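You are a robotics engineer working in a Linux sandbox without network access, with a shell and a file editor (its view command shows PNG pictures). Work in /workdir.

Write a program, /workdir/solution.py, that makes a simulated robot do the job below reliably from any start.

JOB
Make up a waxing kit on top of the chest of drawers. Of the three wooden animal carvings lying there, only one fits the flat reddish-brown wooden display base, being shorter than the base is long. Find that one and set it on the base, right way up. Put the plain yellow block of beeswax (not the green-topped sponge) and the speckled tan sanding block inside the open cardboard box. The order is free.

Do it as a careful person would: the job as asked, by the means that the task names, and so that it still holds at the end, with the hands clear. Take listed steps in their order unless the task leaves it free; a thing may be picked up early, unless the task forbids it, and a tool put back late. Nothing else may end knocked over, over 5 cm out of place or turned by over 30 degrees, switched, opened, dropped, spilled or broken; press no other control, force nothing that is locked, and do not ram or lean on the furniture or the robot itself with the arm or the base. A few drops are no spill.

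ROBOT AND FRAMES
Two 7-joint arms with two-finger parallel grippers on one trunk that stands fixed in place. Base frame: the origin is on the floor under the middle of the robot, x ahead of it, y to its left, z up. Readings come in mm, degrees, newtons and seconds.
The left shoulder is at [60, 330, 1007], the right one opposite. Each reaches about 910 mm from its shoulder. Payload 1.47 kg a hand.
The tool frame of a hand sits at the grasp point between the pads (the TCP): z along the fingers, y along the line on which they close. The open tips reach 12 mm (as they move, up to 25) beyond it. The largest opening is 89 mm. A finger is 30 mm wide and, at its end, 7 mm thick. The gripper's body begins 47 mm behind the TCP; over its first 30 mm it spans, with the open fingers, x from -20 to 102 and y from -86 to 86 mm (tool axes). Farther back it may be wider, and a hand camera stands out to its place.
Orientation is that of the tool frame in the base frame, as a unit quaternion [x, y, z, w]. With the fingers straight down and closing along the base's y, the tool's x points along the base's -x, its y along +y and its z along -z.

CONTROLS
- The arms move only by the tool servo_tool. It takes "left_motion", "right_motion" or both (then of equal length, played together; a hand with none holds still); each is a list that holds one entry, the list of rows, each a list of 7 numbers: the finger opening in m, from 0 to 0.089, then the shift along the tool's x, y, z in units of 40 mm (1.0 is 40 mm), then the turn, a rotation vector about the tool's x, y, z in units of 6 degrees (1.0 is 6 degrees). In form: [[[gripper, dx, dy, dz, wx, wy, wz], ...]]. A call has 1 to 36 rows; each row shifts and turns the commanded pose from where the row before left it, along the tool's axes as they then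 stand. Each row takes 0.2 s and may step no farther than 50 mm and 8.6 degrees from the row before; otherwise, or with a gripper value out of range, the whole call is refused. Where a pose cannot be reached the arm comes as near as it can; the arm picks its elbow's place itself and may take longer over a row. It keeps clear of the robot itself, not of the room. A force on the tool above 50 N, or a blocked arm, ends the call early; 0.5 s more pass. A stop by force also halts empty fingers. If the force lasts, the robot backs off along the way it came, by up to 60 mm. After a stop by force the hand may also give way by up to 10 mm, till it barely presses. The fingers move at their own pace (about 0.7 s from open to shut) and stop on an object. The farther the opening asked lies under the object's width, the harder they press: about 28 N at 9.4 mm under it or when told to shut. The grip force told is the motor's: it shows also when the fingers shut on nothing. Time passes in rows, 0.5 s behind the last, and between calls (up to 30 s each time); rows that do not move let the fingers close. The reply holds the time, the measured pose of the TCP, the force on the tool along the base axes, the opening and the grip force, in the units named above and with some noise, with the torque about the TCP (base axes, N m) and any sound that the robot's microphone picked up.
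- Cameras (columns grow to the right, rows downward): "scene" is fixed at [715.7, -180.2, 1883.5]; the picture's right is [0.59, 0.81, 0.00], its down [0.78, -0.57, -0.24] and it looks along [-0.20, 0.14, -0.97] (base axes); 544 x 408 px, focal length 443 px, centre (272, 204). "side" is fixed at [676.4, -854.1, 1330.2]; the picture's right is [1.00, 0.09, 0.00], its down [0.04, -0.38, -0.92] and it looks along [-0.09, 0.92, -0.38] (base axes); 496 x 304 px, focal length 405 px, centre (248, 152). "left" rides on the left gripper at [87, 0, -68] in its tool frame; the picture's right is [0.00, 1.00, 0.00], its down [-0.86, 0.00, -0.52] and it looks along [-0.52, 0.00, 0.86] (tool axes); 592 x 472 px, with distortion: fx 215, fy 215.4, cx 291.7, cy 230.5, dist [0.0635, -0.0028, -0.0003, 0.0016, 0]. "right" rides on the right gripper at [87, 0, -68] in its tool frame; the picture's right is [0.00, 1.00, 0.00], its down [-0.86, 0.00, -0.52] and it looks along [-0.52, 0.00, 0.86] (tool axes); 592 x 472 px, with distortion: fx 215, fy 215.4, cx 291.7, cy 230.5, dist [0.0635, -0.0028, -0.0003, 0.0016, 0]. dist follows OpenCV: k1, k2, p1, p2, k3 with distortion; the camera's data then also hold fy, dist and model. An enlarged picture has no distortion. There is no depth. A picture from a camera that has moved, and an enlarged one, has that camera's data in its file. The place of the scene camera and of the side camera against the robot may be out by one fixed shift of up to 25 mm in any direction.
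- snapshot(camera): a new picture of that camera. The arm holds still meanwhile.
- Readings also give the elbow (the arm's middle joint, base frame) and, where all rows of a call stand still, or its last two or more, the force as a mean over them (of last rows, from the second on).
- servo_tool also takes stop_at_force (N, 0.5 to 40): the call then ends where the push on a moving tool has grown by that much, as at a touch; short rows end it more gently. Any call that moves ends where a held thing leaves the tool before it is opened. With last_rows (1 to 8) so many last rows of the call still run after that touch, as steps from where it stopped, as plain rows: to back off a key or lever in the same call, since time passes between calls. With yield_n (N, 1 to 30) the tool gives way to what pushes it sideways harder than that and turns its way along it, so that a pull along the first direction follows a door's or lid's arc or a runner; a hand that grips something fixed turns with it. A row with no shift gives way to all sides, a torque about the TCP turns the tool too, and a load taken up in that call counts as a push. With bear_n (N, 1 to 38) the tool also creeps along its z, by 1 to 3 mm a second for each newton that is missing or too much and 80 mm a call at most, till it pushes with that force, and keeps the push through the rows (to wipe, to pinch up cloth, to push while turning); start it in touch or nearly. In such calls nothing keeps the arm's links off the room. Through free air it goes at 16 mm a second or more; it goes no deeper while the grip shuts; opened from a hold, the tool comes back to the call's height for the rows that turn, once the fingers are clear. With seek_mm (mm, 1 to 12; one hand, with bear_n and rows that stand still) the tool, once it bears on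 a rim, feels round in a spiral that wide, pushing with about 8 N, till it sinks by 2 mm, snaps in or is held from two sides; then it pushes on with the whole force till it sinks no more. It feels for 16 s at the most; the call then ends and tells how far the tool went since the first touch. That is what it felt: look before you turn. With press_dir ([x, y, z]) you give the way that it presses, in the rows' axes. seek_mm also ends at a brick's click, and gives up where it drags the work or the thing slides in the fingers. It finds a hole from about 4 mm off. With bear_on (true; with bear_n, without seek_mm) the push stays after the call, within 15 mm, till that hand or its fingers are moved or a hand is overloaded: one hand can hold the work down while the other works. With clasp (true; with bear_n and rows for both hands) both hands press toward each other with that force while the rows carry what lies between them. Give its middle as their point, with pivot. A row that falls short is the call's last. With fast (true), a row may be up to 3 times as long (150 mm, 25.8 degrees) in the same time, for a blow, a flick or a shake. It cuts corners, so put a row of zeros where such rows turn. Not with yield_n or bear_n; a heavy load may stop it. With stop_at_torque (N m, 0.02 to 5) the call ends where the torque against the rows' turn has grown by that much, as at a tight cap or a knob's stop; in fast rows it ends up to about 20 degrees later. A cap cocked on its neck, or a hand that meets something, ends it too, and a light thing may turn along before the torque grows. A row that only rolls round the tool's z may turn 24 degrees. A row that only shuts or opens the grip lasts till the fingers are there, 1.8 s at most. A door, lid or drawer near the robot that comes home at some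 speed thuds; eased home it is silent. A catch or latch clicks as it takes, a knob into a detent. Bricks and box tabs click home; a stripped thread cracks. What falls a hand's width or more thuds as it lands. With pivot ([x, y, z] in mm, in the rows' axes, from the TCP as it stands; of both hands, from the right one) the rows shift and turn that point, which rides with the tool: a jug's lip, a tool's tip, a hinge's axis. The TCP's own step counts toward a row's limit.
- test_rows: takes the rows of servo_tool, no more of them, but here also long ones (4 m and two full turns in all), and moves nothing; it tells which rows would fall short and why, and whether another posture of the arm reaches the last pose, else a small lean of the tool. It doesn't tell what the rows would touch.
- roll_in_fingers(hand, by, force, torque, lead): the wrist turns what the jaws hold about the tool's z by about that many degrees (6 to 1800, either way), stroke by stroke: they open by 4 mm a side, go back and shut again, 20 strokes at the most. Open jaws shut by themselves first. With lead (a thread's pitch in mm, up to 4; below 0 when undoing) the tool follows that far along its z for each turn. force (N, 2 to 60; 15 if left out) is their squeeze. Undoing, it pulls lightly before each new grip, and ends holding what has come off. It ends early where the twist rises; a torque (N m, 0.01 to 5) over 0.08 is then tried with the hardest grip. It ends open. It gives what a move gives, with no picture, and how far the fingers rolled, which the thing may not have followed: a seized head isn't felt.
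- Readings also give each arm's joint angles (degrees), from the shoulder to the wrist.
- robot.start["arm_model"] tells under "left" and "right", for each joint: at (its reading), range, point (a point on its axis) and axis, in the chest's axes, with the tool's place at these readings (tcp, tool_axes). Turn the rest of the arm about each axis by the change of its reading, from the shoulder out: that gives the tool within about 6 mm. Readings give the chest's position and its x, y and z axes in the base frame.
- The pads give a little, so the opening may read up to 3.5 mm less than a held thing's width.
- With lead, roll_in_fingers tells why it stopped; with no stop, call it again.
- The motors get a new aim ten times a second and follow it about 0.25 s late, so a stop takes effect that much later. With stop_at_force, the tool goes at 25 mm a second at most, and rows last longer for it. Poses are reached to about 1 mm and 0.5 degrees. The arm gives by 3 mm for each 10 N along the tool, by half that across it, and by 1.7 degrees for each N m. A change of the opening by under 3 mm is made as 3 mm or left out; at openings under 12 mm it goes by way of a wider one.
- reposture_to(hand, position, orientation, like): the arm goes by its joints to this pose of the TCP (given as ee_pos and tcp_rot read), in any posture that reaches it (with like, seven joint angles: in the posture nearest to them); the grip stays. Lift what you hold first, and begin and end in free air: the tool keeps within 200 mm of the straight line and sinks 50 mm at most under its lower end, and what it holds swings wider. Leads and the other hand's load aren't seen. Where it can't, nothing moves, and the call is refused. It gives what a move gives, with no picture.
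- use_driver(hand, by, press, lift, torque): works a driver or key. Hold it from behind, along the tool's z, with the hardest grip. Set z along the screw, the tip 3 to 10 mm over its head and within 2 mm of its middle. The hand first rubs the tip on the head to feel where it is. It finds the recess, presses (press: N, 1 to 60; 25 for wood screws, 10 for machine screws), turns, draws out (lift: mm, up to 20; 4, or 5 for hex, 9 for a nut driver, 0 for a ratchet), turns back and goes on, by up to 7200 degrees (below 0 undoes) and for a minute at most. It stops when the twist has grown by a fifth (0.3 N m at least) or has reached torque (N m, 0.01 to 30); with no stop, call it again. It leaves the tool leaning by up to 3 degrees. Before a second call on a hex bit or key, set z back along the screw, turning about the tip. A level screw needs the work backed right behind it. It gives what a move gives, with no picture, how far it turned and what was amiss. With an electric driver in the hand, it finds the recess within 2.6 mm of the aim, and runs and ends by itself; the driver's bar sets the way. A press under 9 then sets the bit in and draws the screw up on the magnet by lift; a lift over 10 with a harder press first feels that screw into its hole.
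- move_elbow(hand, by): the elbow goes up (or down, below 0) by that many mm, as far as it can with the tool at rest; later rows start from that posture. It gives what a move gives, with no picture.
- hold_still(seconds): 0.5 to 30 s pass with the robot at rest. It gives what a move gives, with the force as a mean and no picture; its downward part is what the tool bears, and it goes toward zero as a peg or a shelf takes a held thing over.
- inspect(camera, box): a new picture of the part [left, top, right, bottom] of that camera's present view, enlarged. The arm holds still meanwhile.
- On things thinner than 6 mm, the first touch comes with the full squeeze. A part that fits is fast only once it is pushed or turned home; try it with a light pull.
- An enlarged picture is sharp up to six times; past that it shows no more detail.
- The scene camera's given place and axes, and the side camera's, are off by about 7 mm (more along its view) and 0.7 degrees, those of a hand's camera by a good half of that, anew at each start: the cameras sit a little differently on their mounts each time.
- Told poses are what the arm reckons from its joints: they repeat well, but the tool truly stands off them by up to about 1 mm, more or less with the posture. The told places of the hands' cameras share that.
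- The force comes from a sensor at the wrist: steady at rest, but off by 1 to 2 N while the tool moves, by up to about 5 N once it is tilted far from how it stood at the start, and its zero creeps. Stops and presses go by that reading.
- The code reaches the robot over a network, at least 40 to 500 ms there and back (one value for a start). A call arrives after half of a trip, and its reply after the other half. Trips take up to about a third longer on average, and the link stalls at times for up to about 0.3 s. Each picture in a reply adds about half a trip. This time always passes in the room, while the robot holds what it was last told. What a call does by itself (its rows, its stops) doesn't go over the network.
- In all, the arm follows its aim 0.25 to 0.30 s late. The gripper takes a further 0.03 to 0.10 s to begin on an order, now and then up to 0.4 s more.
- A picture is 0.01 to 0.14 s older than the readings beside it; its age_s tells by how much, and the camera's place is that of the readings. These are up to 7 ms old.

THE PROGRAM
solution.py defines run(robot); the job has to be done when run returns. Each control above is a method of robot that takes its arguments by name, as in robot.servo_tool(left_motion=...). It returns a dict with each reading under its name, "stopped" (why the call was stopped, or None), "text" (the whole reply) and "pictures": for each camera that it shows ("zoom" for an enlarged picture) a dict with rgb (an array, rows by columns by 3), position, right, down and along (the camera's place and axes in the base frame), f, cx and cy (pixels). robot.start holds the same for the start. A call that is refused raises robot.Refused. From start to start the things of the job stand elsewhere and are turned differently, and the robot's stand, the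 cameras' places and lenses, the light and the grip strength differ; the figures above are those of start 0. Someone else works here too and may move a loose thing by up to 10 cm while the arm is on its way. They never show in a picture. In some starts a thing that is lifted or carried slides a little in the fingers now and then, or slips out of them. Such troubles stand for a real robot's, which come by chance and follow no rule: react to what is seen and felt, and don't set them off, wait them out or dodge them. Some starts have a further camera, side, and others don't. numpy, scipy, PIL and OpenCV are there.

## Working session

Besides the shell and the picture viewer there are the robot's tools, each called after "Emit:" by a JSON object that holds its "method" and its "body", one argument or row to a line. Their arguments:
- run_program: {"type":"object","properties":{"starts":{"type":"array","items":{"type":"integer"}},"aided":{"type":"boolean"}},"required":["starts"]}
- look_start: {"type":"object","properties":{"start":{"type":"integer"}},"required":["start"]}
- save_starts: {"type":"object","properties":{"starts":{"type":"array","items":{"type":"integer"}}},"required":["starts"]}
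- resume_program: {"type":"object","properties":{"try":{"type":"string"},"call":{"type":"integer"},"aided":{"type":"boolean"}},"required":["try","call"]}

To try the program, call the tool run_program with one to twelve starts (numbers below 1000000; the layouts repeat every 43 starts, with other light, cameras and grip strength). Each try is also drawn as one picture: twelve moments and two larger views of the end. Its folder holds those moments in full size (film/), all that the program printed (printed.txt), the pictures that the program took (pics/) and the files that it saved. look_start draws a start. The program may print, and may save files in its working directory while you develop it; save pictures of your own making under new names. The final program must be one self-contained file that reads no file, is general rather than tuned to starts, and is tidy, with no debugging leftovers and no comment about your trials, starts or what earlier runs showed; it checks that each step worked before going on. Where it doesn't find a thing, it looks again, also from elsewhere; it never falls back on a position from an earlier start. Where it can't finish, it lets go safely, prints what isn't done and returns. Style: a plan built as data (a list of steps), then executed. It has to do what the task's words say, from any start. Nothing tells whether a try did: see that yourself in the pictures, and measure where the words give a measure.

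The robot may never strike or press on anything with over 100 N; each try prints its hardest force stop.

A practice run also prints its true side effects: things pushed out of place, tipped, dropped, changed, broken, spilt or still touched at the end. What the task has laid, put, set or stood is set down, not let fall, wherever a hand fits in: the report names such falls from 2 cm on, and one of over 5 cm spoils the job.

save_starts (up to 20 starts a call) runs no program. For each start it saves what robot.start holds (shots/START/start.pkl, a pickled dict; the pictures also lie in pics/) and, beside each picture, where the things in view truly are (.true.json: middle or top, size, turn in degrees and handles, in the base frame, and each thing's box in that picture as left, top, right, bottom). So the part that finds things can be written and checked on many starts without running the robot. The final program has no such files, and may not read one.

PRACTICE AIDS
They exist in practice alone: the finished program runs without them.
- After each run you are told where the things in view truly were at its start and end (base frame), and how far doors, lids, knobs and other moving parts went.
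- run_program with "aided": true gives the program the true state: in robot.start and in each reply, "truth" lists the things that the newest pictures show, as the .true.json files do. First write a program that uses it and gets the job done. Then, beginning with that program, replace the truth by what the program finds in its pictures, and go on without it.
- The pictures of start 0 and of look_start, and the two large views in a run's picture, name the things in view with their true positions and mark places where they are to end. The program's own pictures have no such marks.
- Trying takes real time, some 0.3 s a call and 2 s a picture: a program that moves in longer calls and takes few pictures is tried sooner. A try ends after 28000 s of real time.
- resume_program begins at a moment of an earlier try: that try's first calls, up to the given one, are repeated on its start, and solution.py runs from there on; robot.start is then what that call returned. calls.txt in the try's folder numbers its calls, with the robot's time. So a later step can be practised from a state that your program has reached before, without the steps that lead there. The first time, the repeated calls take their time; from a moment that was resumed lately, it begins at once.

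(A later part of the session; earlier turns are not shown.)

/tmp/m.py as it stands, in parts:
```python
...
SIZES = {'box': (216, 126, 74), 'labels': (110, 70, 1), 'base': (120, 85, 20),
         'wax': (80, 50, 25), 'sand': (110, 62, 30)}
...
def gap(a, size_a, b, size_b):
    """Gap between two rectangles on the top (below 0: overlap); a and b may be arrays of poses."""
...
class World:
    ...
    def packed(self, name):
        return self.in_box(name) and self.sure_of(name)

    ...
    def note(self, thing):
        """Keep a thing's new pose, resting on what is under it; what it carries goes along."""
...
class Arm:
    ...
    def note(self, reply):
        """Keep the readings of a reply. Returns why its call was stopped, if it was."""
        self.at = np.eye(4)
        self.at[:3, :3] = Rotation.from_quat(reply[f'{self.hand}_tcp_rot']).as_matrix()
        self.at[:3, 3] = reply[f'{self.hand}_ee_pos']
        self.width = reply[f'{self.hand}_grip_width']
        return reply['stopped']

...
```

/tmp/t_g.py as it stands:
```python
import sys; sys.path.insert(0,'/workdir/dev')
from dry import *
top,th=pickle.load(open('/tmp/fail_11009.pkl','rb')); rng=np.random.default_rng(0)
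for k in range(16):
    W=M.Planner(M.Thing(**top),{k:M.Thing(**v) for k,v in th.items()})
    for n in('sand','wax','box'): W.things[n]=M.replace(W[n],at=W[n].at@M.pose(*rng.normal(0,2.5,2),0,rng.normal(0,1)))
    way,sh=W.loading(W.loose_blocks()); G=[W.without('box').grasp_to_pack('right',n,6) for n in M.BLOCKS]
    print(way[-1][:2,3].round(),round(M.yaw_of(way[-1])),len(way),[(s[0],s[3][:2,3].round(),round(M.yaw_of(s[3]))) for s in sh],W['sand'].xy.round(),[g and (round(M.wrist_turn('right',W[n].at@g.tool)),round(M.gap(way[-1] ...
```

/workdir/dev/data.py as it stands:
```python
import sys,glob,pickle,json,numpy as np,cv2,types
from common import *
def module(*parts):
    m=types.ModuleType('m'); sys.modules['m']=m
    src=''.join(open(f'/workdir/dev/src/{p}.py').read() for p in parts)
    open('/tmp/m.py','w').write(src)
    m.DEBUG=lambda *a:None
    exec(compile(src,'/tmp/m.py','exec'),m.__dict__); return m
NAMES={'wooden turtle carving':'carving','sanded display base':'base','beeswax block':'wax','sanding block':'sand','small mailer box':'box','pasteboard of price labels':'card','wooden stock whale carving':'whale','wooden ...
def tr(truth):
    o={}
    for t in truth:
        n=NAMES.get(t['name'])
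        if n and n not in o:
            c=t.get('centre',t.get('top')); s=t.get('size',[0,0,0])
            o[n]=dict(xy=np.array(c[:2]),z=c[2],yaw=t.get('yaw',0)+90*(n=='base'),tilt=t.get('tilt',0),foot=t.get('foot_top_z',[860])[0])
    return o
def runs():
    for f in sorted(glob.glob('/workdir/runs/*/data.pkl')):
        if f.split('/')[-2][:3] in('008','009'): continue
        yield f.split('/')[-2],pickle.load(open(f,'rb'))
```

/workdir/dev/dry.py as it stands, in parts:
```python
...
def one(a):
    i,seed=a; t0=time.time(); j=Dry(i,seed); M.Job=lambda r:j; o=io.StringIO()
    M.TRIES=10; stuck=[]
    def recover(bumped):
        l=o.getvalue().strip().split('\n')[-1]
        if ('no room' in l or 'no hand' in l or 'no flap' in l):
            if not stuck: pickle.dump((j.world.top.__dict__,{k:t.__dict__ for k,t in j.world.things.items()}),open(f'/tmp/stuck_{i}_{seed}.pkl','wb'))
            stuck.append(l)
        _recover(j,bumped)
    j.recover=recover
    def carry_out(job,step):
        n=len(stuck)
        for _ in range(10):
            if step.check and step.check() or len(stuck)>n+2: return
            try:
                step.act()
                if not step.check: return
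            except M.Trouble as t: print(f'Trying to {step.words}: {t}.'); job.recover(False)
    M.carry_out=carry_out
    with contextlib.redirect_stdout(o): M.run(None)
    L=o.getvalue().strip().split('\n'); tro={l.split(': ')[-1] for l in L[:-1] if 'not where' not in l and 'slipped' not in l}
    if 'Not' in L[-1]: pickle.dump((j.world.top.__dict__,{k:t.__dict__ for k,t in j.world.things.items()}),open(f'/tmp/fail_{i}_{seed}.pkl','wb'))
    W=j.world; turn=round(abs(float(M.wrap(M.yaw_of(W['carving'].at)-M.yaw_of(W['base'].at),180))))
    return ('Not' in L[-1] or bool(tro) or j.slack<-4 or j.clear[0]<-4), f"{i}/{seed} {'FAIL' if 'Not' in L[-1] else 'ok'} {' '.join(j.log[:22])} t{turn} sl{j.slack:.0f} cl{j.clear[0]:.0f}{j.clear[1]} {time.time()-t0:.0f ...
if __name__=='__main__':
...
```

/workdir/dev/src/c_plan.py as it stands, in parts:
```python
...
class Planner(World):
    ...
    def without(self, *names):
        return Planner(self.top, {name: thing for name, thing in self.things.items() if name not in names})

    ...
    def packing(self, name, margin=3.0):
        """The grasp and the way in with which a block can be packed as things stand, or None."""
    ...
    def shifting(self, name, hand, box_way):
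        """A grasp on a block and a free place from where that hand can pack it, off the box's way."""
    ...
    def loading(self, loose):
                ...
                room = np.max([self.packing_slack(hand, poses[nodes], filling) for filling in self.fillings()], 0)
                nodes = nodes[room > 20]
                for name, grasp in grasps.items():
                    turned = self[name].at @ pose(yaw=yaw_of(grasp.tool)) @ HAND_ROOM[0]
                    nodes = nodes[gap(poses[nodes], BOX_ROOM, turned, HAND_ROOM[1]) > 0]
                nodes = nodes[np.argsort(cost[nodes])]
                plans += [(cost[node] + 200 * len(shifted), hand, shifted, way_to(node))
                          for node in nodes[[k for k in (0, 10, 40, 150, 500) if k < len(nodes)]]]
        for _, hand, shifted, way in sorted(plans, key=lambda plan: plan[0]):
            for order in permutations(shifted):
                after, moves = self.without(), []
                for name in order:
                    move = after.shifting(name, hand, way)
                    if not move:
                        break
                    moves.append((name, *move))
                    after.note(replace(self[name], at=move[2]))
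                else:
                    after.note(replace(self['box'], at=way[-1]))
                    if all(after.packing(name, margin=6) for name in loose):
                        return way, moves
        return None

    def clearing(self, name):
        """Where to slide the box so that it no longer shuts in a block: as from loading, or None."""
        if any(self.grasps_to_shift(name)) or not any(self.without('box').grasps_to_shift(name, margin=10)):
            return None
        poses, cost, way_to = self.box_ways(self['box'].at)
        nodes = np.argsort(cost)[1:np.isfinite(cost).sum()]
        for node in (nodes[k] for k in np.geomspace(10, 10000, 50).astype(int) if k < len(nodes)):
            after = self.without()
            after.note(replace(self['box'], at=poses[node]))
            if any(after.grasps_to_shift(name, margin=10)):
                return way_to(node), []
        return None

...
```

```bash
cd /workdir/dev; python - <<'E'
p='src/c_plan.py'; s=open(p).read()
a=s.index("        for _, hand, shifted, way in sorted(plans"); b=s.index("    def clearing(self, name):")
s=s[:a]+'''        for _, hand, shifted, way in sorted(plans, key=lambda plan: plan[0]):
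            in_the_way = {name for name in shifted if gap(way, SIZES['box'], self[name].at, self[name].size).min() < 12}
            for order in (names for count in range(len(shifted) + 1) for names in permutations(shifted, count)):
                moves = self.rehearse(order, hand, way, loose) if in_the_way <= set(order) else None
                if moves is not None:
                    return way, moves
        return None

    def rehearse(self, order, hand, way, loose):
        """The shiftings of some blocks, if after them and the box's slide the loose ones can be packed."""
        after, moves = self.without(), []
        for name in order:
            move = after.shifting(name, hand, way)
            if not move:
                return None
            moves.append((name, *move))
            after.note(replace(self[name], at=move[2]))
        after.note(replace(self['box'], at=way[-1]))
        return moves if all(after.packing(name, margin=6) for name in loose) else None

'''+s[b:]
open(p,'w').write(s)
s=open('dry.py').read()
s=s.replace("return ('Not' in L[-1] or bool(tro)","return (j.log.count('shift')>2+sum(x[0] in '!~' and 'carv' not in x for x in j.log) or sum(x[:3]=='box' for x in j.log)>4 or 'Not' in L[-1] or bool(tro)")
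open('dry.py','w').write(s)
E
python /tmp/t_g.py | cut -c1-170 | sed -n 8,12p; nohup python dry.py "range(43)" "[0,1,2,3,4,5,6,7,8,12]" q > /tmp/dry5.txt 2>&1 &
sleep 420; cut -c1-240 /tmp/dry5.txt
```

```text
[ 755. -195.] 154 8 [] [ 654. -357.] [(-88, 14), (-68, 65)]
[ 759. -197.] 145 7 [] [ 656. -354.] [(-87, 1), (-67, 79)]
[ 760. -190.] 146 7 [] [ 655. -358.] [(88, -28), (-67, 86)]
[ 762. -191.] 143 7 [] [ 650. -357.] [(-88, 14), (-67, 88)]
[ 765. -193.] 136 7 [] [ 653. -360.] [(-87, 7), (-67, 91)]
8/1 ok ~carving carving:l shift wax:r box:l 168 ~sand wax:r box:l 166 shift sand:r box:r 152 sand:r box:l 152 t1 sl9 cl-1sand 22s {'no hand can take the sanding block and reach into the box with it.'}
35/1 FAIL carving:l shift ~sand box:r 25 ~wax wax:r box:r 25 t24 sl18 cl0wax 51s {'no hand can take the sanding block and reach into the box with it.'}
1/3 FAIL ~carving carving:l shift ~sand box:r 84 ~wax wax:r box:r 80 t0 sl1 cl0carving 55s {'no hand can take the sanding block and reach into the box with it.'}
8/3 ok carving:l shift ~wax shift wax:r box:r 172 ~sand wax:r box:r 179 shift sand:r box:r 152 sand:r box:r 155 t0 sl17 cl-1sand 23s {'no hand can take the sanding block and reach into the box with it.'}
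```

```bash
cd /workdir/dev; tail -n 20 /tmp/dry5.txt; pgrep -af dry.py; ls; wc -l src/*.py ../solution.py
```

```text
8/1 ok ~carving carving:l shift wax:r box:l 168 ~sand wax:r box:l 166 shift sand:r box:r 152 sand:r box:l 152 t1 sl9 cl-1sand 22s {'no hand can take the sanding block and reach into the box with it.'}
35/1 FAIL carving:l shift ~sand box:r 25 ~wax wax:r box:r 25 t24 sl18 cl0wax 51s {'no hand can take the sanding block and reach into the box with it.'}
1/3 FAIL ~carving carving:l shift ~sand box:r 84 ~wax wax:r box:r 80 t0 sl1 cl0carving 55s {'no hand can take the sanding block and reach into the box with it.'}
8/3 ok carving:l shift ~wax shift wax:r box:r 172 ~sand wax:r box:r 179 shift sand:r box:r 152 sand:r box:r 155 t0 sl17 cl-1sand 23s {'no hand can take the sanding block and reach into the box with it.'}
a.py
build.sh
c.py
col.py
common.py
data.py
dry.py
dry_show.py
e1.py
e2.py
e3.py
f.py
f2.py
f3.py
final.py
final_v1.py
final_v2.py
final_v3.py
final_v4.py
g.py
kin0.py
lib0.py
opt.py
opt2.py
opt3.py
rebuild.py
rp.py
src
src_v1
src_v3a
t_all.py
t_axis.py
t_blob.py
t_cal.py
t_card.py
t_carv.py
t_carv2.py
t_carv3.py
t_col.py
t_col2.py
t_col3.py
t_conf.py
t_conf2.py
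t_false.py
t_fit.py
t_flap.py
t_held.py
t_hid.py
t_hid2.py
t_inbox.py
t_look.py
t_post.py
t_reseat.py
t_search.py
t_show.py
t_start.py
t_survey.py
t_top.py
t_top2.py
t_top3.py
t_trace.py
t_trace2.py
t_trace3.py
t_trace4.py
t_v.py
vis.py
   323 src/a_geom.py
   317 src/b_see.py
   193 src/b_world.py
   329 src/c_plan.py
   449 src/d_exec.py
     7 src/r1.py
    68 src/z_aided.py
     7 src/z_drop.py
    30 src/z_log.py
    11 src/z_resume.py
    19 src/z_stage.py
  1594 ../solution.py
  3347 total
```

```bash
cd /workdir/dev; cat src/c_plan.py
```

```text
# ---------------------------------------------------------------- planning

@dataclass
class Grasp:
    """A hand's pose in the frame of the thing it takes, and the thing's width between the pads."""
    hand: str
    tool: np.ndarray
    width: float
    opening: float


@dataclass
class Packing:
    """How a block goes into the box. The knuckles are wider than the box, so it goes in askew."""
    tilt: float
    grip_at: float
    way: list                                  # along, across, height above the floor, turn


PACKING = {'sand': Packing(15, 20, [(-25, 0, 95, 25), (-25, 0, 55, 25), (-40, 0, 48, 40), (-40, 0, 0, 40)]),
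           'wax': Packing(20, 14, [(46, 0, 95, 47), (46, 0, 55, 47), (57, 4, 45, 47), (57, 4, 0, 47)])}
SIDES = list(product((0, 180), (1, -1)))       # the box may be filled from either end, askew either way
HAND_ROOM = (pose(x=25), (170, 190))           # what the hand takes up round a block, clear of the box
BOX_ROOM = (250, 165)                          # the box with its flaps


def take_across(hand, thing, turn, tilt, grip_at, depth, roll=0.0, spare=18.0):
    """The grasp whose fingertips end depth under the top of a thing, closing across it."""
    width = thing.waist or thing.size[1 - turn // 90 % 2]
    tips = pose(yaw=turn) @ hand_pose(grip_at, 0, thing.size[2] - depth, 0, tilt, roll)
    return Grasp(hand, backed_off(tips, fingertip(width)), width, min(OPEN, width + spare))


def carving_grasp(hand, carving, turn, tilt, skew):
    """Across the body, behind the limbs, with the pads' lowest corner just above the top.

    The pads are centred on the body's widest point, some way up; a dome held off it is squeezed out.
    """
    lean = np.radians(tilt)
    ahead, depth = 15 * np.cos(lean) - 7.5 / np.tan(2 * lean), carving.size[2] - 3 - 15 * np.sin(lean)
    grasp = take_across(hand, carving, turn + skew, tilt, ahead, depth, spare=16)
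    return replace(grasp, tool=pose(x=carving.grip_at - 1.5 - 0.3 * abs(skew)) @ grasp.tool)


def packing_grasp(hand, block, turn=0):
    how = PACKING[block.name]
    return take_across(hand, block, turn, how.tilt, min(how.grip_at, block.size[0] / 5), 13)


def way_in(way, end, sense):
    """The poses of a block on its way into the box, in the box's frame."""
    along, across, height, turn = np.array(way, float).T
    return pose(yaw=end) @ pose(along, sense * across, height + CARD, sense * turn)


class Planner(World):
    """The moves that are possible among the things."""

    def without(self, *names):
        return Planner(self.top, {name: thing for name, thing in self.things.items() if name not in names})

    def solids(self):
        return [solid for thing in self.others('labels') for solid in thing.solids()]

    def has_room(self, grasp, at, margin=4.0):
        """Whether the open hand can come down, and then straight on, to this grasp at that pose."""
        tools = backed_off(at @ grasp.tool, np.array([0, 0.5, 1]) * STANDOFF)
        lowest = apply(tools[0], hand_points(grasp.width))[:, 2].min()
        if slack(grasp.hand, tools).min() < 2 * margin or lowest < TOP + 1.5:
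            return False
        tools = np.concatenate([tools, pose(z=np.array([30, 60])) @ tools[-1]])
        return clearance(apply(tools, hand_points(grasp.opening)), self.solids()) > margin

    def route(self, hand, start, goal, points):
        """The lowest way from start to goal that keeps these points of hand and load clear."""
        solids, lowest = self.solids(), max(start[2, 3], goal[2, 3])
        for height in np.arange(lowest, max(lowest + 1, FREE_HEIGHT + 90), 15):
            ends = [pose(z=height - end[2, 3]) @ end for end in (start, goal)]
            if abs(wrist_turn(hand, start) - wrist_turn(hand, goal)) > 120:
                middle = (start[:2, 3] + goal[:2, 3]) / 2
                ends.insert(1, hand_pose(*middle, height, outward(hand, middle), 20))
            ends = [within_reach(hand, end) for end in ends]
            tools = np.concatenate([ends[0][None]] + [between(a, b, 12, 6) for a, b in zip(ends, ends[1:])])
            swept = apply(tools, points)
            if min(clearance(swept, solids), swept[..., 2].min() - TOP - 10) > 14:
                break
        return ends + [goal]

    # -- the carving

    def mounting(self, tries):
        """A grasp on the carving and a pose for it on the base, lengthwise if the arm can.

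        The more tries there have been, the more the hand is leaned.
        """
        carving, base = self['carving'], self['base']
        round_base = self.without('carving', 'base')
        round_carving = round_base if base.holds(carving) else self.without('carving')
        hands = sorted(SHOULDERS, key=lambda hand: hand != nearer_hand(base.xy))
        tilts = np.roll((25, 35, 45, 52), -(tries // 2))
        for skews in ((0,), (10, -10), (18, -18), (26, -26)):
            grasps = [carving_grasp(hand, carving, turn, tilt, skew)
                      for hand, tilt, turn, skew in product(hands, tilts, (0, 180), skews)]
            grasps = [grasp for grasp in grasps if round_carving.has_room(grasp, carving.at)]
            for askew, grasp, end, sense in product((0, 12, 25, 90, 40, 75, 55), grasps, (0, 180), (1, -1)):
                place = base.at @ pose(z=base.size[2], yaw=end + sense * askew)
                if (max(abs(wrist_turn(grasp.hand, at @ grasp.tool)) for at in (place, carving.at)) < 110
                        and round_base.has_room(grasp, place, margin=6)):
                    return grasp, place
        raise Trouble('there is no room for the hand to move the carving')

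    # -- the blocks

    def fillings(self):
        """The ways to fill the box: for each loose block, its poses on the way in.

        The second block goes beside the first or, where that leaves no room, on top of it.
        """
        loose = self.loose_blocks()
        plain = [{name: way_in(PACKING[name].way, *side) for name in loose} for side in SIDES]
        inside = [self[name] for name in BLOCKS if self.in_box(name)]
        if not inside or not loose:
            return plain
        name, lies = loose[0], np.linalg.inv(self['box'].at) @ inside[0].at
        for room in (4, 0):
            for aside in (0, 3, 6, 9):
                way = np.subtract(PACKING[name].way, np.outer((0, 0, 1, 1), (0, aside * (name == 'wax'), 0, 0)))
                ways = [way_in(way, *side) for side in SIDES]
                beside = [{name: way} for way in ways if gap(way[-1], self[name].size, lies, inside[0].size) > room]
                if beside:
                    return beside
        along, height = np.clip(lies[0, 3], -35, 35), inside[0].size[2]
        way = [(0.7 * along, 0, 95, 30), (0.7 * along, 0, 60, 30), (along, 0, 52, 40), (along, 0, height, 40)]
        return [{name: way_in(np.multiply(way, (-1 if end else 1, 1, 1, 1)), end, sense)} for end, sense in SIDES]

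    def packing_slack(self, hand, box_at, filling):
        """How much reach is to spare all along the ways in, with the box at these poses."""
        tools = [tool for name, way in filling.items() for tool in way @ packing_grasp(hand, self[name]).tool]
        return np.min([slack(hand, box_at @ tool) for tool in tools], axis=0)

    def grasp_to_pack(self, hand, name, margin):
        """The packing grasp on a block as it lies, or None."""
        block, around = self[name], self.without(name)
        grasps = sorted((packing_grasp(hand, block, turn) for turn in (0, 180)),
                        key=lambda grasp: abs(wrist_turn(hand, block.at @ grasp.tool)))
        return next((grasp for grasp in grasps if around.has_room(grasp, block.at, margin)), None)

    def packing(self, name, margin=3.0):
        """The grasp and the way in with which a block can be packed as things stand, or None."""
        for hand in sorted(SHOULDERS, key=lambda hand: hand != nearer_hand(self['box'].xy)):
            filling = max(self.fillings(), key=lambda filling: self.packing_slack(hand, self['box'].at, filling))
            grasp = self.grasp_to_pack(hand, name, margin)
            if grasp and self.packing_slack(hand, self['box'].at, filling) > 2 * margin:
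                return grasp, filling[name]
        return None

    def shifting(self, name, hand, box_way):
        """A grasp on a block and a free place from where that hand can pack it, off the box's way."""
        block, box = self[name], self['box']
        reach, side, turn = grid(np.arange(380, 760, 12), spaced(60, 1.5), spaced(90, 15))
        heading = np.radians(outward(hand, box_way[-1][:2, 3]) + side)
        x, y = SHOULDERS[hand][:2, None] + reach * np.array([np.cos(heading), np.sin(heading)])
        spots = pose(x, y, TOP, np.degrees(heading) + turn)
        spots = spots[self.overhang(block, spots).max(-1) < -8]
        free = slack(hand, spots @ packing_grasp(hand, block).tool) > 30
        for at in box_way[::2]:
            free &= gap(spots, block.size, at, box.size) > 30
        for at in (box.at, box_way[-1]):
            free &= gap(spots @ HAND_ROOM[0], HAND_ROOM[1], at, BOX_ROOM) > 5
        for other in self.others(name, 'box'):
            free &= gap(spots, np.add(block.size, (0, 50 * (other.name != 'labels'), 0)), other.at, other.size) > 12
            if other.name in BLOCKS:
                free &= gap(spots, block.size, other.at, np.add(other.size, (0, 50, 0))) > 12
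        spots = spots[free]
        cost = np.linalg.norm(spots[:, :2, 3] - block.xy, axis=1) + 2 * np.abs(wrist_turn(hand, spots))
        spots = spots[np.argsort(cost + 3 * np.maximum(0, 30 + self.overhang(block, spots).max(-1)))]
        around = self.without(name)
        for grasp, level in self.grasps_to_shift(name) if len(spots) else ():
            for spot in spots[slack(grasp.hand, spots @ level.tool) > 15][:12]:
                if around.has_room(level, spot):
                    return grasp, level, spot
        return None

    def grasps_to_shift(self, name, margin=4.0):
        """Grasps on a block, plainest first, each with the level grasp that it leads to."""
        block, around = self[name], self.without(name)
        hands = sorted(SHOULDERS, key=lambda hand: hand != nearer_hand(block.xy))
        for roll, spare, turn, tilt, back, hand in product((0, 7, -7, 14, -14), (18, 9), (0, 180, 90, 270),
                                                           (15, 0, 30, 42), (0, 15), hands):
            depth = min(20, block.size[2] - 4 - 15 * np.sin(np.radians(tilt)) - 38 * abs(np.sin(np.radians(roll))))
            grasp = take_across(hand, block, turn, tilt, -back, depth, roll, spare)
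            if grasp.width < OPEN - 6 and around.has_room(grasp, block.at, margin):
                level = take_across(hand, block, turn, tilt, -back, depth, 0, 10)
                for end in (0, 180):
                    yield grasp, replace(level, tool=pose(yaw=end) @ level.tool)

    # -- the box

    @staticmethod
    def pinches():
        """Grasps on the box's flaps. A flap takes on the fingers' lean, so that is always the same."""
        box = Thing('box', pose(), SIZES['box'])
        return [(k, Grasp(hand, box.flap(k) @ hand_pose(0, -sense * back, 53, 90 * sense, tilt), CARD, 32.0))
                for k, sense, tilt, hand in product(range(4), (1, -1), (25, 44), SHOULDERS)
                for back in ((0, 55) if k % 2 else (12,))]

    @staticmethod
    def pinch_slack(k, pinch, box_at):
        """The reach to spare for a pinch; flaps that face away, toward the wall, are left alone."""
        tools = box_at @ pinch.tool
        facing = wrap(yaw_of(box_at) + 90 * k - outward(pinch.hand, tools[..., :2, 3]))
        return np.min([slack(pinch.hand, tools), slack(pinch.hand, backed_off(tools)),
                       3 * (np.abs(facing) - 45), 3 * (120 - np.abs(wrist_turn(pinch.hand, tools)))], 0)

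    def pinch_for(self, way):
        """The pinch that takes the box farthest along a way, and that part of the way."""
        choices = []
        for k, pinch in self.pinches():
            room = np.minimum.accumulate(self.pinch_slack(k, pinch, way))
            length = int((room > np.minimum(room[0] - 1, 8)).sum()) * (room[0] > 2)
            if length > 1:
                choices.append((length + min(room[length - 1], 60) / 100, pinch))
        if not choices:
            raise Trouble('no flap of the box can be reached')
        length, pinch = max(choices, key=lambda choice: choice[0])
        return pinch, way[:int(length)]

    def box_ways(self, start_at):
        """The shortest ways on which the box can slide from a pose, in steps that one pinch can make.

        Returns a grid of poses, the cost of getting to each and a function that gives the way there.
        """
        box, step, axes = self['box'], 12.0, (spaced(30, 1), spaced(30, 1), spaced(6, 1))
        x, y, turn = grid(*axes)
        poses = pose(start_at[0, 3] + step * x, start_at[1, 3] + step * y, TOP, yaw_of(start_at) + 9 * turn)
        start = len(poses) // 2
        usable = (self.overhang(box, poses) <= np.maximum(self.overhang(box, start_at) + 2, -12)).all(-1)
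        tight = np.zeros(len(poses))
        for other in self.others('box', *filter(self.in_box, BLOCKS)):
            room = gap(poses, box.size, other.at, other.size)
            usable &= room >= min(room[start] - 1, 12)
            tight = np.maximum(tight, 1 - room / 35)
        served = np.zeros(len(poses), np.int64)    # one bit for each pinch that reaches a pose
        for bit, (k, pinch) in enumerate(self.pinches()):
            served[usable] |= (self.pinch_slack(k, pinch, poses[usable]) > 14).astype(np.int64) << bit
            served[start] |= int(self.pinch_slack(k, pinch, start_at) > 2) << bit
        index = np.where(served, np.arange(len(poses)), -1).reshape([len(axis) for axis in axes])
        index, links = np.pad(index, 1, constant_values=-1), []
        for move in product((-1, 0, 1), repeat=3):
            there = np.roll(index, move, (0, 1, 2))
            both = (index >= 0) & (there >= 0) & (served[index] & served[there] != 0)
            length = step * np.linalg.norm(np.multiply(move, (1, 1, 1.5)))
            links.append((index[both], there[both], length * (1 + 2 * tight[there[both]])))
        source, target, length = (np.concatenate(part) for part in zip(*links))
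        graph = sparse.csr_matrix((length, (source, target)), shape=(len(poses),) * 2)
        cost, previous = dijkstra(graph, indices=start, return_predecessors=True)

        def way_to(node):
            nodes = [node]
            while nodes[-1] != start:
                nodes.append(previous[nodes[-1]])
            return poses[nodes[::-1]]

        return poses, cost + 60 * tight, way_to

    def loading(self, loose):
        """Where to draw the box so that these blocks can be packed, or None if there is no such place.

        Returns the box's way there and the shiftings (name, grasp, level grasp, spot) needed beforehand.
        """
        plans = []
        for shifted in (names for count in range(len(loose) + 1) for names in combinations(loose, count)):
            poses, cost, way_to = self.without(*shifted).box_ways(self['box'].at)
            for hand in SHOULDERS:
                grasps = {name: self.without('box', *shifted).grasp_to_pack(hand, name, margin=6)
                          for name in loose if name not in shifted}
                if None in grasps.values():
                    continue
                nodes = np.flatnonzero(np.isfinite(cost))
                room = np.max([self.packing_slack(hand, poses[nodes], filling) for filling in self.fillings()], 0)
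                nodes = nodes[room > 20]
                for name, grasp in grasps.items():
                    turned = self[name].at @ pose(yaw=yaw_of(grasp.tool)) @ HAND_ROOM[0]
                    nodes = nodes[gap(poses[nodes], BOX_ROOM, turned, HAND_ROOM[1]) > 0]
                nodes = nodes[np.argsort(cost[nodes])]
                plans += [(cost[node] + 200 * len(shifted), hand, shifted, way_to(node))
                          for node in nodes[[k for k in (0, 10, 40, 150, 500) if k < len(nodes)]]]
        for _, hand, shifted, way in sorted(plans, key=lambda plan: plan[0]):
            in_the_way = {name for name in shifted if gap(way, SIZES['box'], self[name].at, self[name].size).min() < 12}
            for order in (names for count in range(len(shifted) + 1) for names in permutations(shifted, count)):
                moves = self.rehearse(order, hand, way, loose) if in_the_way <= set(order) else None
                if moves is not None:
                    return way, moves
        return None

    def rehearse(self, order, hand, way, loose):
        """The shiftings of some blocks, if after them and the box's slide the loose ones can be packed."""
        after, moves = self.without(), []
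        for name in order:
            move = after.shifting(name, hand, way)
            if not move:
                return None
            moves.append((name, *move))
            after.note(replace(self[name], at=move[2]))
        after.note(replace(self['box'], at=way[-1]))
        return moves if all(after.packing(name, margin=6) for name in loose) else None

    def clearing(self, name):
        """Where to slide the box so that it no longer shuts in a block: as from loading, or None."""
        if any(self.grasps_to_shift(name)) or not any(self.without('box').grasps_to_shift(name, margin=10)):
            return None
        poses, cost, way_to = self.box_ways(self['box'].at)
        nodes = np.argsort(cost)[1:np.isfinite(cost).sum()]
        for node in (nodes[k] for k in np.geomspace(10, 10000, 50).astype(int) if k < len(nodes)):
            after = self.without()
            after.note(replace(self['box'], at=poses[node]))
            if any(after.grasps_to_shift(name, margin=10)):
                return way_to(node), []
        return None

    def way_home(self, home):
        """The way on which the box slides back."""
        box = self['box']
        poses, cost, way_to = self.box_ways(home)
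        miss = np.linalg.norm(poses[:, :2, 3] - box.xy, axis=1) + 2 * np.abs(wrap(yaw_of(poses) - yaw_of(box.at)))
        way = way_to(int(np.argmin(np.where(np.isfinite(cost), miss, np.inf))))[::-1]
        return np.concatenate([box.at[None], way])
```

```bash
cd /workdir/dev; cat src/d_exec.py
```

```text
# ---------------------------------------------------------------- moving an arm

@dataclass
class Load:
    """What a hand holds, how, and the pose of the hand at which it was taken."""
    name: str
    grasp: Grasp
    taken_at: np.ndarray
    lost: bool = False


class Arm:
    """One arm with its gripper and camera."""

    def __init__(self, robot, hand):
        self.robot, self.hand = robot, hand
        self.order = OPEN                      # the opening asked of the fingers
        self.load = None
        self.parked = False
        self.note(robot.start)
        self.mount = camera_mount(robot.start['pictures'][hand], self.width)

    def note(self, reply):
        """Keep the readings of a reply. Returns why its call was stopped, if it was."""
        self.at = np.eye(4)
        self.at[:3, :3] = Rotation.from_quat(reply[f'{self.hand}_tcp_rot']).as_matrix()
        self.at[:3, 3] = reply[f'{self.hand}_ee_pos']
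        self.width = reply[f'{self.hand}_grip_width']
        return reply['stopped']

    def play(self, rows, **options):
        motion = [[[self.order / 1000, *map(float, row)] for row in rows]]
        try:
            return self.note(self.robot.servo_tool(**{f'{self.hand}_motion': motion}, **options))
        except self.robot.Refused as refusal:
            raise Trouble(f'a move was refused: {refusal}') from refusal

    def check_load(self, stopped=None):
        if self.load and (self.width < self.load.grasp.width / 2 or 'left the tool' in (stopped or '')):
            self.load.lost = True
            raise Slip(f'the {WORDS[self.load.name]} slipped out of the fingers')

    def move(self, tools, step=30.0, turn=6.0, touch=None, within=8.0):
        """Go through the poses. With touch (N), stop where something is met and return True."""
        if slack(self.hand, np.array(tools)).min() < -8:
            raise Trouble(f'a pose is out of reach for the {self.hand} arm')
        self.parked = False
        path = [self.at]
        for tool in tools:
            path += list(between(path[-1], tool, step, turn))
        steps = np.linalg.inv(path[:-1]) @ path[1:]
        rows = np.c_[steps[:, :3, 3] / 40, Rotation.from_matrix(steps[:, :3, :3]).as_rotvec(degrees=True) / 6]
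        for first in range(0, len(rows), 36):
            stopped = self.play(rows[first:first + 36], **({'stop_at_force': touch} if touch else {}))
            DEBUG('move', self.hand, np.round(self.at[:3, 3]), np.round(apart(self.at, path[min(first + 36, len(rows))]), 1), round(self.width, 1), stopped)
            self.check_load(stopped)
            if stopped and touch:
                return True
            if stopped:
                raise Bump(f'the {self.hand} arm was stopped: {stopped}')
        distance, angle = apart(self.at, path[-1])
        if distance > within or angle > 5:
            raise Trouble(f'the {self.hand} arm fell short by {distance:.0f} mm and {angle:.0f} degrees')
        return False

    def grip(self, opening):
        self.order = float(min(opening, OPEN))
        self.play(np.zeros((1, 6)))
        DEBUG('grip', opening, self.width)
        return self.width

    def swing_to(self, tool):
        """Go by the joints to a pose in free air, ending with the fingers open and the elbow up."""
        if self.load:
            raise Trouble(f'the {self.hand} hand still holds the {WORDS[self.load.name]}')
        if self.at[2, 3] < FREE_HEIGHT - 10:
            self.move([within_reach(self.hand, pose(z=FREE_HEIGHT - self.at[2, 3]) @ self.at)])
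        if self.width < OPEN - 3:
            self.grip(OPEN)
        start = self.robot.start
        joints = posture(start['arm_model'][self.hand], np.array(start['chest position']), tool)
        self.parked = False
        try:
            stopped = self.note(self.robot.reposture_to(
                hand=self.hand, position=tool[:3, 3].tolist(), like=joints.tolist(),
                orientation=Rotation.from_matrix(tool[:3, :3]).as_quat().tolist()))
        except self.robot.Refused:
            DEBUG('refused')
            stopped = self.move([tool])
        DEBUG('swing', self.hand, np.round(self.at[:3, 3]), np.round(apart(self.at, tool), 1), stopped)
        if stopped:
            raise Bump(f'the {self.hand} arm was stopped: {stopped}')

    def back_off(self):
        self.move([within_reach(self.hand, backed_off(self.at), spare=0)], step=12, within=25)

    def draw_in(self):
        """Feel the way up and then straight back toward the robot, out from among the furniture."""
        for way, length in (((0, 0, 1), FREE_HEIGHT - self.at[2, 3]), ((-1, 0, 0), self.at[0, 3] - PARKED[0])):
            if length > 10:
                count = min(36, int(length / 20) + 1)
                row = [*(way @ self.at[:3, :3] * length / count / 40), 0, 0, 0]
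                if self.play([row] * count, stop_at_force=10):
                    raise Bump(f'the {self.hand} hand met something while it was drawn in')

    def park(self):
        if not self.parked:
            self.swing_to(hand_pose(*np.multiply(PARKED, (1, np.sign(SHOULDERS[self.hand][1]), 1)), 0, 10))
            self.parked = True

    def view(self, load_parts=()):
        """A picture from the hand at rest, with the hand and its load masked out."""
        self.check_load(self.note(self.robot.hold_still(seconds=0.5)))
        picture = self.robot.snapshot(camera=self.hand)['pictures'][self.hand]
        return View(picture, self.at @ self.mount, [*hand_parts(self.at, self.width), *load_parts])


# ---------------------------------------------------------------- the job

class Job:
    """The steps of the job. Each can be begun again after a mishap."""

    def __init__(self, robot):
        self.robot = robot
        self.arms = {hand: Arm(robot, hand) for hand in SHOULDERS}
        self.world = Planner()
        self.mounting_tries = 0
        self.bumps = 0
        self.missed = set()                    # what the last look from close by did not show
        self.home = None                       # where the box stood before it was drawn near

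    def use(self, hand):
        for other in self.arms.values():
            if other.hand != hand:
                other.park()
        return self.arms[hand]

    # -- looking

    def hover(self, xy, heading=None, height=FREE_HEIGHT, tilt=31.0, hand=None):
        """Bring a hand's camera above a place."""
        arm = self.use(hand or nearer_hand(xy))
        heading = outward(arm.hand, xy) if heading is None else heading
        arm.swing_to(within_reach(arm.hand, pose(*xy, yaw=heading) @ hand_pose(-45, 0, height, 0, tilt)))
        return arm

    def observe(self, arm, *names):
        """Take a picture from where the hand is. Returns whether it shows the first thing named."""
        held = arm.load and replace(self.world[arm.load.name], at=arm.at @ np.linalg.inv(arm.load.grasp.tool))
        view = arm.view([held.hull()] if held else [])
        seen = self.world.take_in([view], names, held and held.name)
        DEBUG('observe', names, seen)
        return names[0] in seen

    def overlook(self, xy, heading):
        """A wide view from high above a place, which also tells more of the top's outline."""
        view = self.hover(xy, heading, TOP + 340, 28).view()
        self.world.extend_top(view)
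        return view

    def survey(self):
        """Look over the whole top, from more and more places while anything is missing."""
        world, views = self.world, []
        if world.top is None:
            rough = View(self.robot.snapshot(camera='scene')['pictures']['scene']).top_points()
            middle = rectangle('top', rough, 0).xy if len(rough) else STRAIGHT_AHEAD
            views.append(self.overlook(0.82 * middle, bearing(middle)))
        for places, depth in (((1, -1), -1), ((1.4, 0, -1.5), -0.4), ((1.4, 0.5, -0.6, -1.7), -1.4)):
            for along in places:
                views.append(self.overlook(*world.vantage(along, depth)))
            world.map_all(views)
            DEBUG('survey', len(views), world.missing())
            if 'box' in world.things and set(world.missing()) & set(BLOCKS):
                self.observe(self.hover(world['box'].xy), 'box', *world.missing())
            if not world.missing():
                return

    def find(self, name, *also, hand=None):
        """Look at a thing from straight above; if it is not there, from aside and then all over."""
        world = self.world
        for aside in (0, 0, 90, -90, 0, 0):
            if name not in world.things:
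                self.survey()
            aim = 'box' if world.in_box(name) else name
            xy = world[aim].xy
            arm = self.hover(xy + aside * pose(yaw=bearing(xy))[:2, 1], height=FREE_HEIGHT + abs(aside) / 2, hand=hand)
            if self.observe(arm, name, aim, *also):
                if np.linalg.norm(world['box' if world.in_box(name) else name].xy - xy) < 50:
                    return
            elif aside < 0:
                del world.things[name]
        raise Trouble(f'the {WORDS[name]} was not found')

    # -- handling

    def travel(self, arm, goal):
        points, world = hand_points(arm.order), self.world
        if arm.load:
            foot = apply(np.linalg.inv(arm.load.grasp.tool), world[arm.load.name].outline())
            points, world = np.r_[hand_points(arm.load.grasp.width), foot], world.without(arm.load.name)
        arm.move(world.route(arm.hand, arm.at, goal, points))

    def approach(self, arm, name, tool):
        """Bring the hand to a pose in a thing's frame, and make sure that nothing has been moved.

        A thing that is twice found from above but not from close by is left to the sense of touch.
        """
        before = dict(self.world.things)
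        self.travel(arm, within_reach(arm.hand, before[name].at @ tool))
        if not self.observe(arm, name) and name not in self.missed:
            self.missed.add(name)
            raise Trouble(f'the {WORDS[name]} is not to be seen where it was')
        self.missed.discard(name)
        for other in {name, *self.world.loose_blocks()} & set(before):
            if moved(before[other], self.world[other]):
                raise Trouble(f'the {WORDS[other]} is not where it was')

    def take(self, name, grasp):
        arm = self.use(grasp.hand)
        if arm.parked:
            self.hover(self.world[name].xy, hand=arm.hand)
        arm.order = grasp.opening
        self.approach(arm, name, backed_off(grasp.tool))
        tool = self.world[name].at @ grasp.tool
        if arm.move([backed_off(tool), tool], step=5, touch=6) and apart(arm.at, tool)[0] > 3:
            raise Trouble(f'the fingers met something on the way to the {WORDS[name]}')
        width = arm.grip(0)
        propped = self.world[name].size[2] if name in BLOCKS else 0    # a block propped up is held by two edges
        if not grasp.width - min(8, grasp.width / 2) < width < np.hypot(grasp.width, propped) + 5:
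            arm.grip(grasp.opening)
            raise Trouble(f'the fingers closed to {width:.0f} mm on the {WORDS[name]}')
        arm.load = Load(name, grasp, tool)
        return arm

    def lower(self, arm, tool):
        """Lower the load till it rests. Returns how far above the pose meant the hand has stopped."""
        way = tool[:3, 3] - arm.at[:3, 3]
        way /= np.linalg.norm(way)
        if not arm.move([pose(*(-10 * way)) @ tool], step=5, touch=6):
            arm.move([pose(*(3 * way)) @ tool], step=1.5, touch=5)
        if arm.at[2, 3] - tool[2, 3] > 4:
            arm.move([pose(*(2 * way)) @ tool], step=1.5, touch=7)
        DEBUG('lowered', np.round(arm.at[:3, 3] - tool[:3, 3], 1))
        return arm.at[2, 3] - tool[2, 3]

    def let_go(self, arm, spare):
        """Open the fingers, and take the load to be under them."""
        load, arm.load = arm.load, None
        lies = arm.at @ np.linalg.inv(load.grasp.tool)
        self.world.note(replace(self.world[load.name], at=pose(*lies[:2, 3], TOP, yaw_of(lies)), doubt=np.inf))
        self.world.fallen = self.world.fallen | {load.name} if load.lost else self.world.fallen - {load.name}
        arm.grip(max(load.grasp.width, arm.width) + spare)

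    def set_down(self, arm, tool, early=15.0):
        self.travel(arm, poised(tool))
        if self.lower(arm, tool) > early:
            raise Trouble(f'something is in the way under the {WORDS[arm.load.name]}')
        self.let_go(arm, 12)
        arm.back_off()

    def slide_box(self, way):
        """Slide the box along a way, as far as one pinch on a flap can take it."""
        pinch, way = self.world.pinch_for(way)
        arm = self.take('box', pinch)
        if self.home is None:
            self.home = self.world['box'].at
        track = np.c_[way[:, :2, 3], np.unwrap(yaw_of(way), period=360)]
        track[1:-1] = (track[:-2] + track[1:-1] + track[2:]) / 3
        if arm.move(pose(track[1:, 0], track[1:, 1], TOP, track[1:, 2]) @ pinch.tool, step=6, turn=2.5, touch=14):
            raise Trouble('the box is held up on its way')
        self.let_go(arm, 24)
        arm.back_off()
        self.find('box', hand=arm.hand)

    def shift(self, name, grasp, level, spot):
        """Lay a block down elsewhere on the top."""
        arm = self.take(name, grasp)
        arm.back_off()
        arm.load = Load(name, level, spot @ level.tool)
        self.set_down(arm, spot @ level.tool)
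        self.find(name, hand=arm.hand)

    def free_hand(self, arm, last_resort):
        """Put back what a hand holds, or let go of what is held up anyway, and draw the hand back."""
        if arm.load and (arm.load.lost or arm.load.name == 'box'):
            self.let_go(arm, 16)
        elif arm.load and last_resort:
            arm.move([pose(z=arm.load.taken_at[2, 3] - arm.at[2, 3]) @ arm.at], step=5, touch=6)
            self.let_go(arm, 12)
        if arm.at[2, 3] < FREE_HEIGHT - 40:
            arm.back_off()
        if arm.load:
            self.set_down(arm, arm.load.taken_at, early=np.inf)

    def recover(self, bumped):
        """Free the hands; after a bump, also bring them back to the robot."""
        self.bumps += bumped
        for last_resort in (False, False, True):
            try:
                for arm in self.arms.values():
                    self.free_hand(arm, last_resort)
                    if bumped and not last_resort:
                        arm.draw_in()
                return
            except Trouble as trouble:
                DEBUG('further', trouble)
                print(f'Trying to free the hands: {trouble}.')

    # -- steps

    def gather(self):
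        for arm in self.arms.values():
            arm.draw_in()
        self.withdraw()

    def mount_carving(self):
        world = self.world
        self.find('base')
        self.find('carving')
        if world.mounted():
            return
        grasp, place = world.mounting(self.mounting_tries)
        self.mounting_tries += 1
        on_base = np.linalg.inv(world['base'].at) @ place @ grasp.tool
        arm = self.take('carving', grasp)
        arm.back_off()
        self.approach(arm, 'base', poised(on_base))
        self.set_down(arm, world['base'].at @ on_base)
        self.find('carving', 'base', hand=arm.hand)

    def make_ready(self, name):
        """Shift blocks and draw the box near, till a hand can put this block into it."""
        world = self.world
        for thing in ('box', *(block for block in world.loose_blocks() if block != name), name):
            self.find(thing)
        for _ in range(8):
            if world.in_box(name) or world.packing(name):
                return
            loading = world.loading(world.loose_blocks()) or world.loading([name]) or world.clearing(name)
            if not loading:
                break
            way, shiftings = loading
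            DEBUG('loading', np.round(way[-1][:2, 3]), round(yaw_of(way[-1])), len(way), [(s[0], np.round(s[3][:2, 3])) for s in shiftings])
            if shiftings:
                self.shift(*shiftings[0])
            else:
                self.slide_box(way)
        raise Trouble(f'no hand can take the {WORDS[name]} and reach into the box with it')

    def pack(self, name):
        world = self.world
        self.make_ready(name)
        if world.in_box(name):
            return
        grasp, way = world.packing(name)
        arm = self.take(name, grasp)
        arm.back_off()
        arm.load.grasp = packing_grasp(arm.hand, world[name])
        way = way @ arm.load.grasp.tool
        self.approach(arm, 'box', pose(z=70) @ way[0])
        above, entering, turned, down = world['box'].at @ way
        arm.move([within_reach(arm.hand, pose(z=45) @ above)], step=12, turn=4)
        try:
            if arm.move([above, entering, turned], step=5, turn=3, touch=7) or self.lower(arm, down) > 32:
                raise Trouble(f'the {WORDS[name]} met something on its way into the box')
            self.let_go(arm, 7)
        except Slip:
            self.let_go(arm, 7)
            raise
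        finally:
            way_out = [tool for tool in (turned, entering, above) if tool[2, 3] > arm.at[2, 3] - 2]
            arm.move(way_out or [arm.at], step=10, turn=4)
        self.find(name, hand=arm.hand)

    def return_box(self):
        self.find('box')
        if not self.box_is_home():
            self.slide_box(self.world.way_home(self.home))

    def box_is_home(self):
        if self.home is None:
            return True
        return self.world.sure_of('box') and np.less(apart(self.home, self.world['box'].at), (14, 7)).all()

    def review(self):
        """Look at the base and into the box once more."""
        self.find('base', *self.world.things.keys() & {'carving'})
        self.find('box', *BLOCKS)

    def withdraw(self):
        for arm in self.arms.values():
            arm.park()


# ---------------------------------------------------------------- the plan

@dataclass
class Step:
    """One step of the plan. Where it has a check, it is done when, and only when, that holds."""
    words: str
    act: Callable
    check: Callable = None


def make_plan(job):
    world = job.world
    mount = Step('set the carving that fits on the display base', job.mount_carving, world.mounted)
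    packs = [Step(f'put the {WORDS[name]} in the box', partial(job.pack, name), partial(world.packed, name))
             for name in BLOCKS]
    return [Step('draw the hands in', job.gather),
            Step('look over the top', job.survey),
            mount,
            *packs,
            mount,                             # in case the box stood in the way at first
            Step('slide the box back to its place', job.return_box, job.box_is_home),
            Step('look the work over', job.review),
            Step('bring the hands clear', job.withdraw)]


def carry_out(job, step):
    """Try a step till it is done, recovering from each mishap."""
    for _ in range(TRIES):
        if job.bumps >= BUMPS or step.check and step.check():
            return
        DEBUG('==', step.words)
        try:
            step.act()
            if not step.check:
                return
        except Trouble as trouble:
            DEBUG('trouble', trouble)
            print(f'Trying to {step.words}: {trouble}.')
            job.recover(isinstance(trouble, Bump))


def run(robot):
    job = Job(robot)
    plan = make_plan(job)
    for _ in range(ROUNDS):
        for step in plan:
            carry_out(job, step)
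        undone = dict.fromkeys(step.words for step in plan if step.check and not step.check())
        if not undone:
            break
    for name in job.world.fallen:
        print(f'The {WORDS[name]} slipped from the hand and lies where it fell.')
    print('Not done: ' + '; '.join(undone) + '.' if undone else 'The waxing kit is made up.')
```

```bash
cd /workdir/dev; for i in $(seq 1 55); do if pgrep -f dry.py >/dev/null; then sleep 10; else break; fi; done; tail -n 30 /tmp/dry5.txt
```

```text
8/1 ok ~carving carving:l shift wax:r box:l 168 ~sand wax:r box:l 166 shift sand:r box:r 152 sand:r box:l 152 t1 sl9 cl-1sand 22s {'no hand can take the sanding block and reach into the box with it.'}
35/1 FAIL carving:l shift ~sand box:r 25 ~wax wax:r box:r 25 t24 sl18 cl0wax 51s {'no hand can take the sanding block and reach into the box with it.'}
1/3 FAIL ~carving carving:l shift ~sand box:r 84 ~wax wax:r box:r 80 t0 sl1 cl0carving 55s {'no hand can take the sanding block and reach into the box with it.'}
8/3 ok carving:l shift ~wax shift wax:r box:r 172 ~sand wax:r box:r 179 shift sand:r box:r 152 sand:r box:r 155 t0 sl17 cl-1sand 23s {'no hand can take the sanding block and reach into the box with it.'}
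35/3 FAIL ~carving carving:r shift ~sand box:r 14 wax:r box:r 13 t24 sl13 cl0wax 55s {'no hand can take the sanding block and reach into the box with it.'}
8/7 ok ~carving carving:l shift ~wax shift wax:r box:r 170 ~sand wax:r box:r 172 box:l 152 sand:r box:r 155 t1 sl15 cl-1sand 25s {'no hand can take the sanding block and reach into the box with it.'}
```

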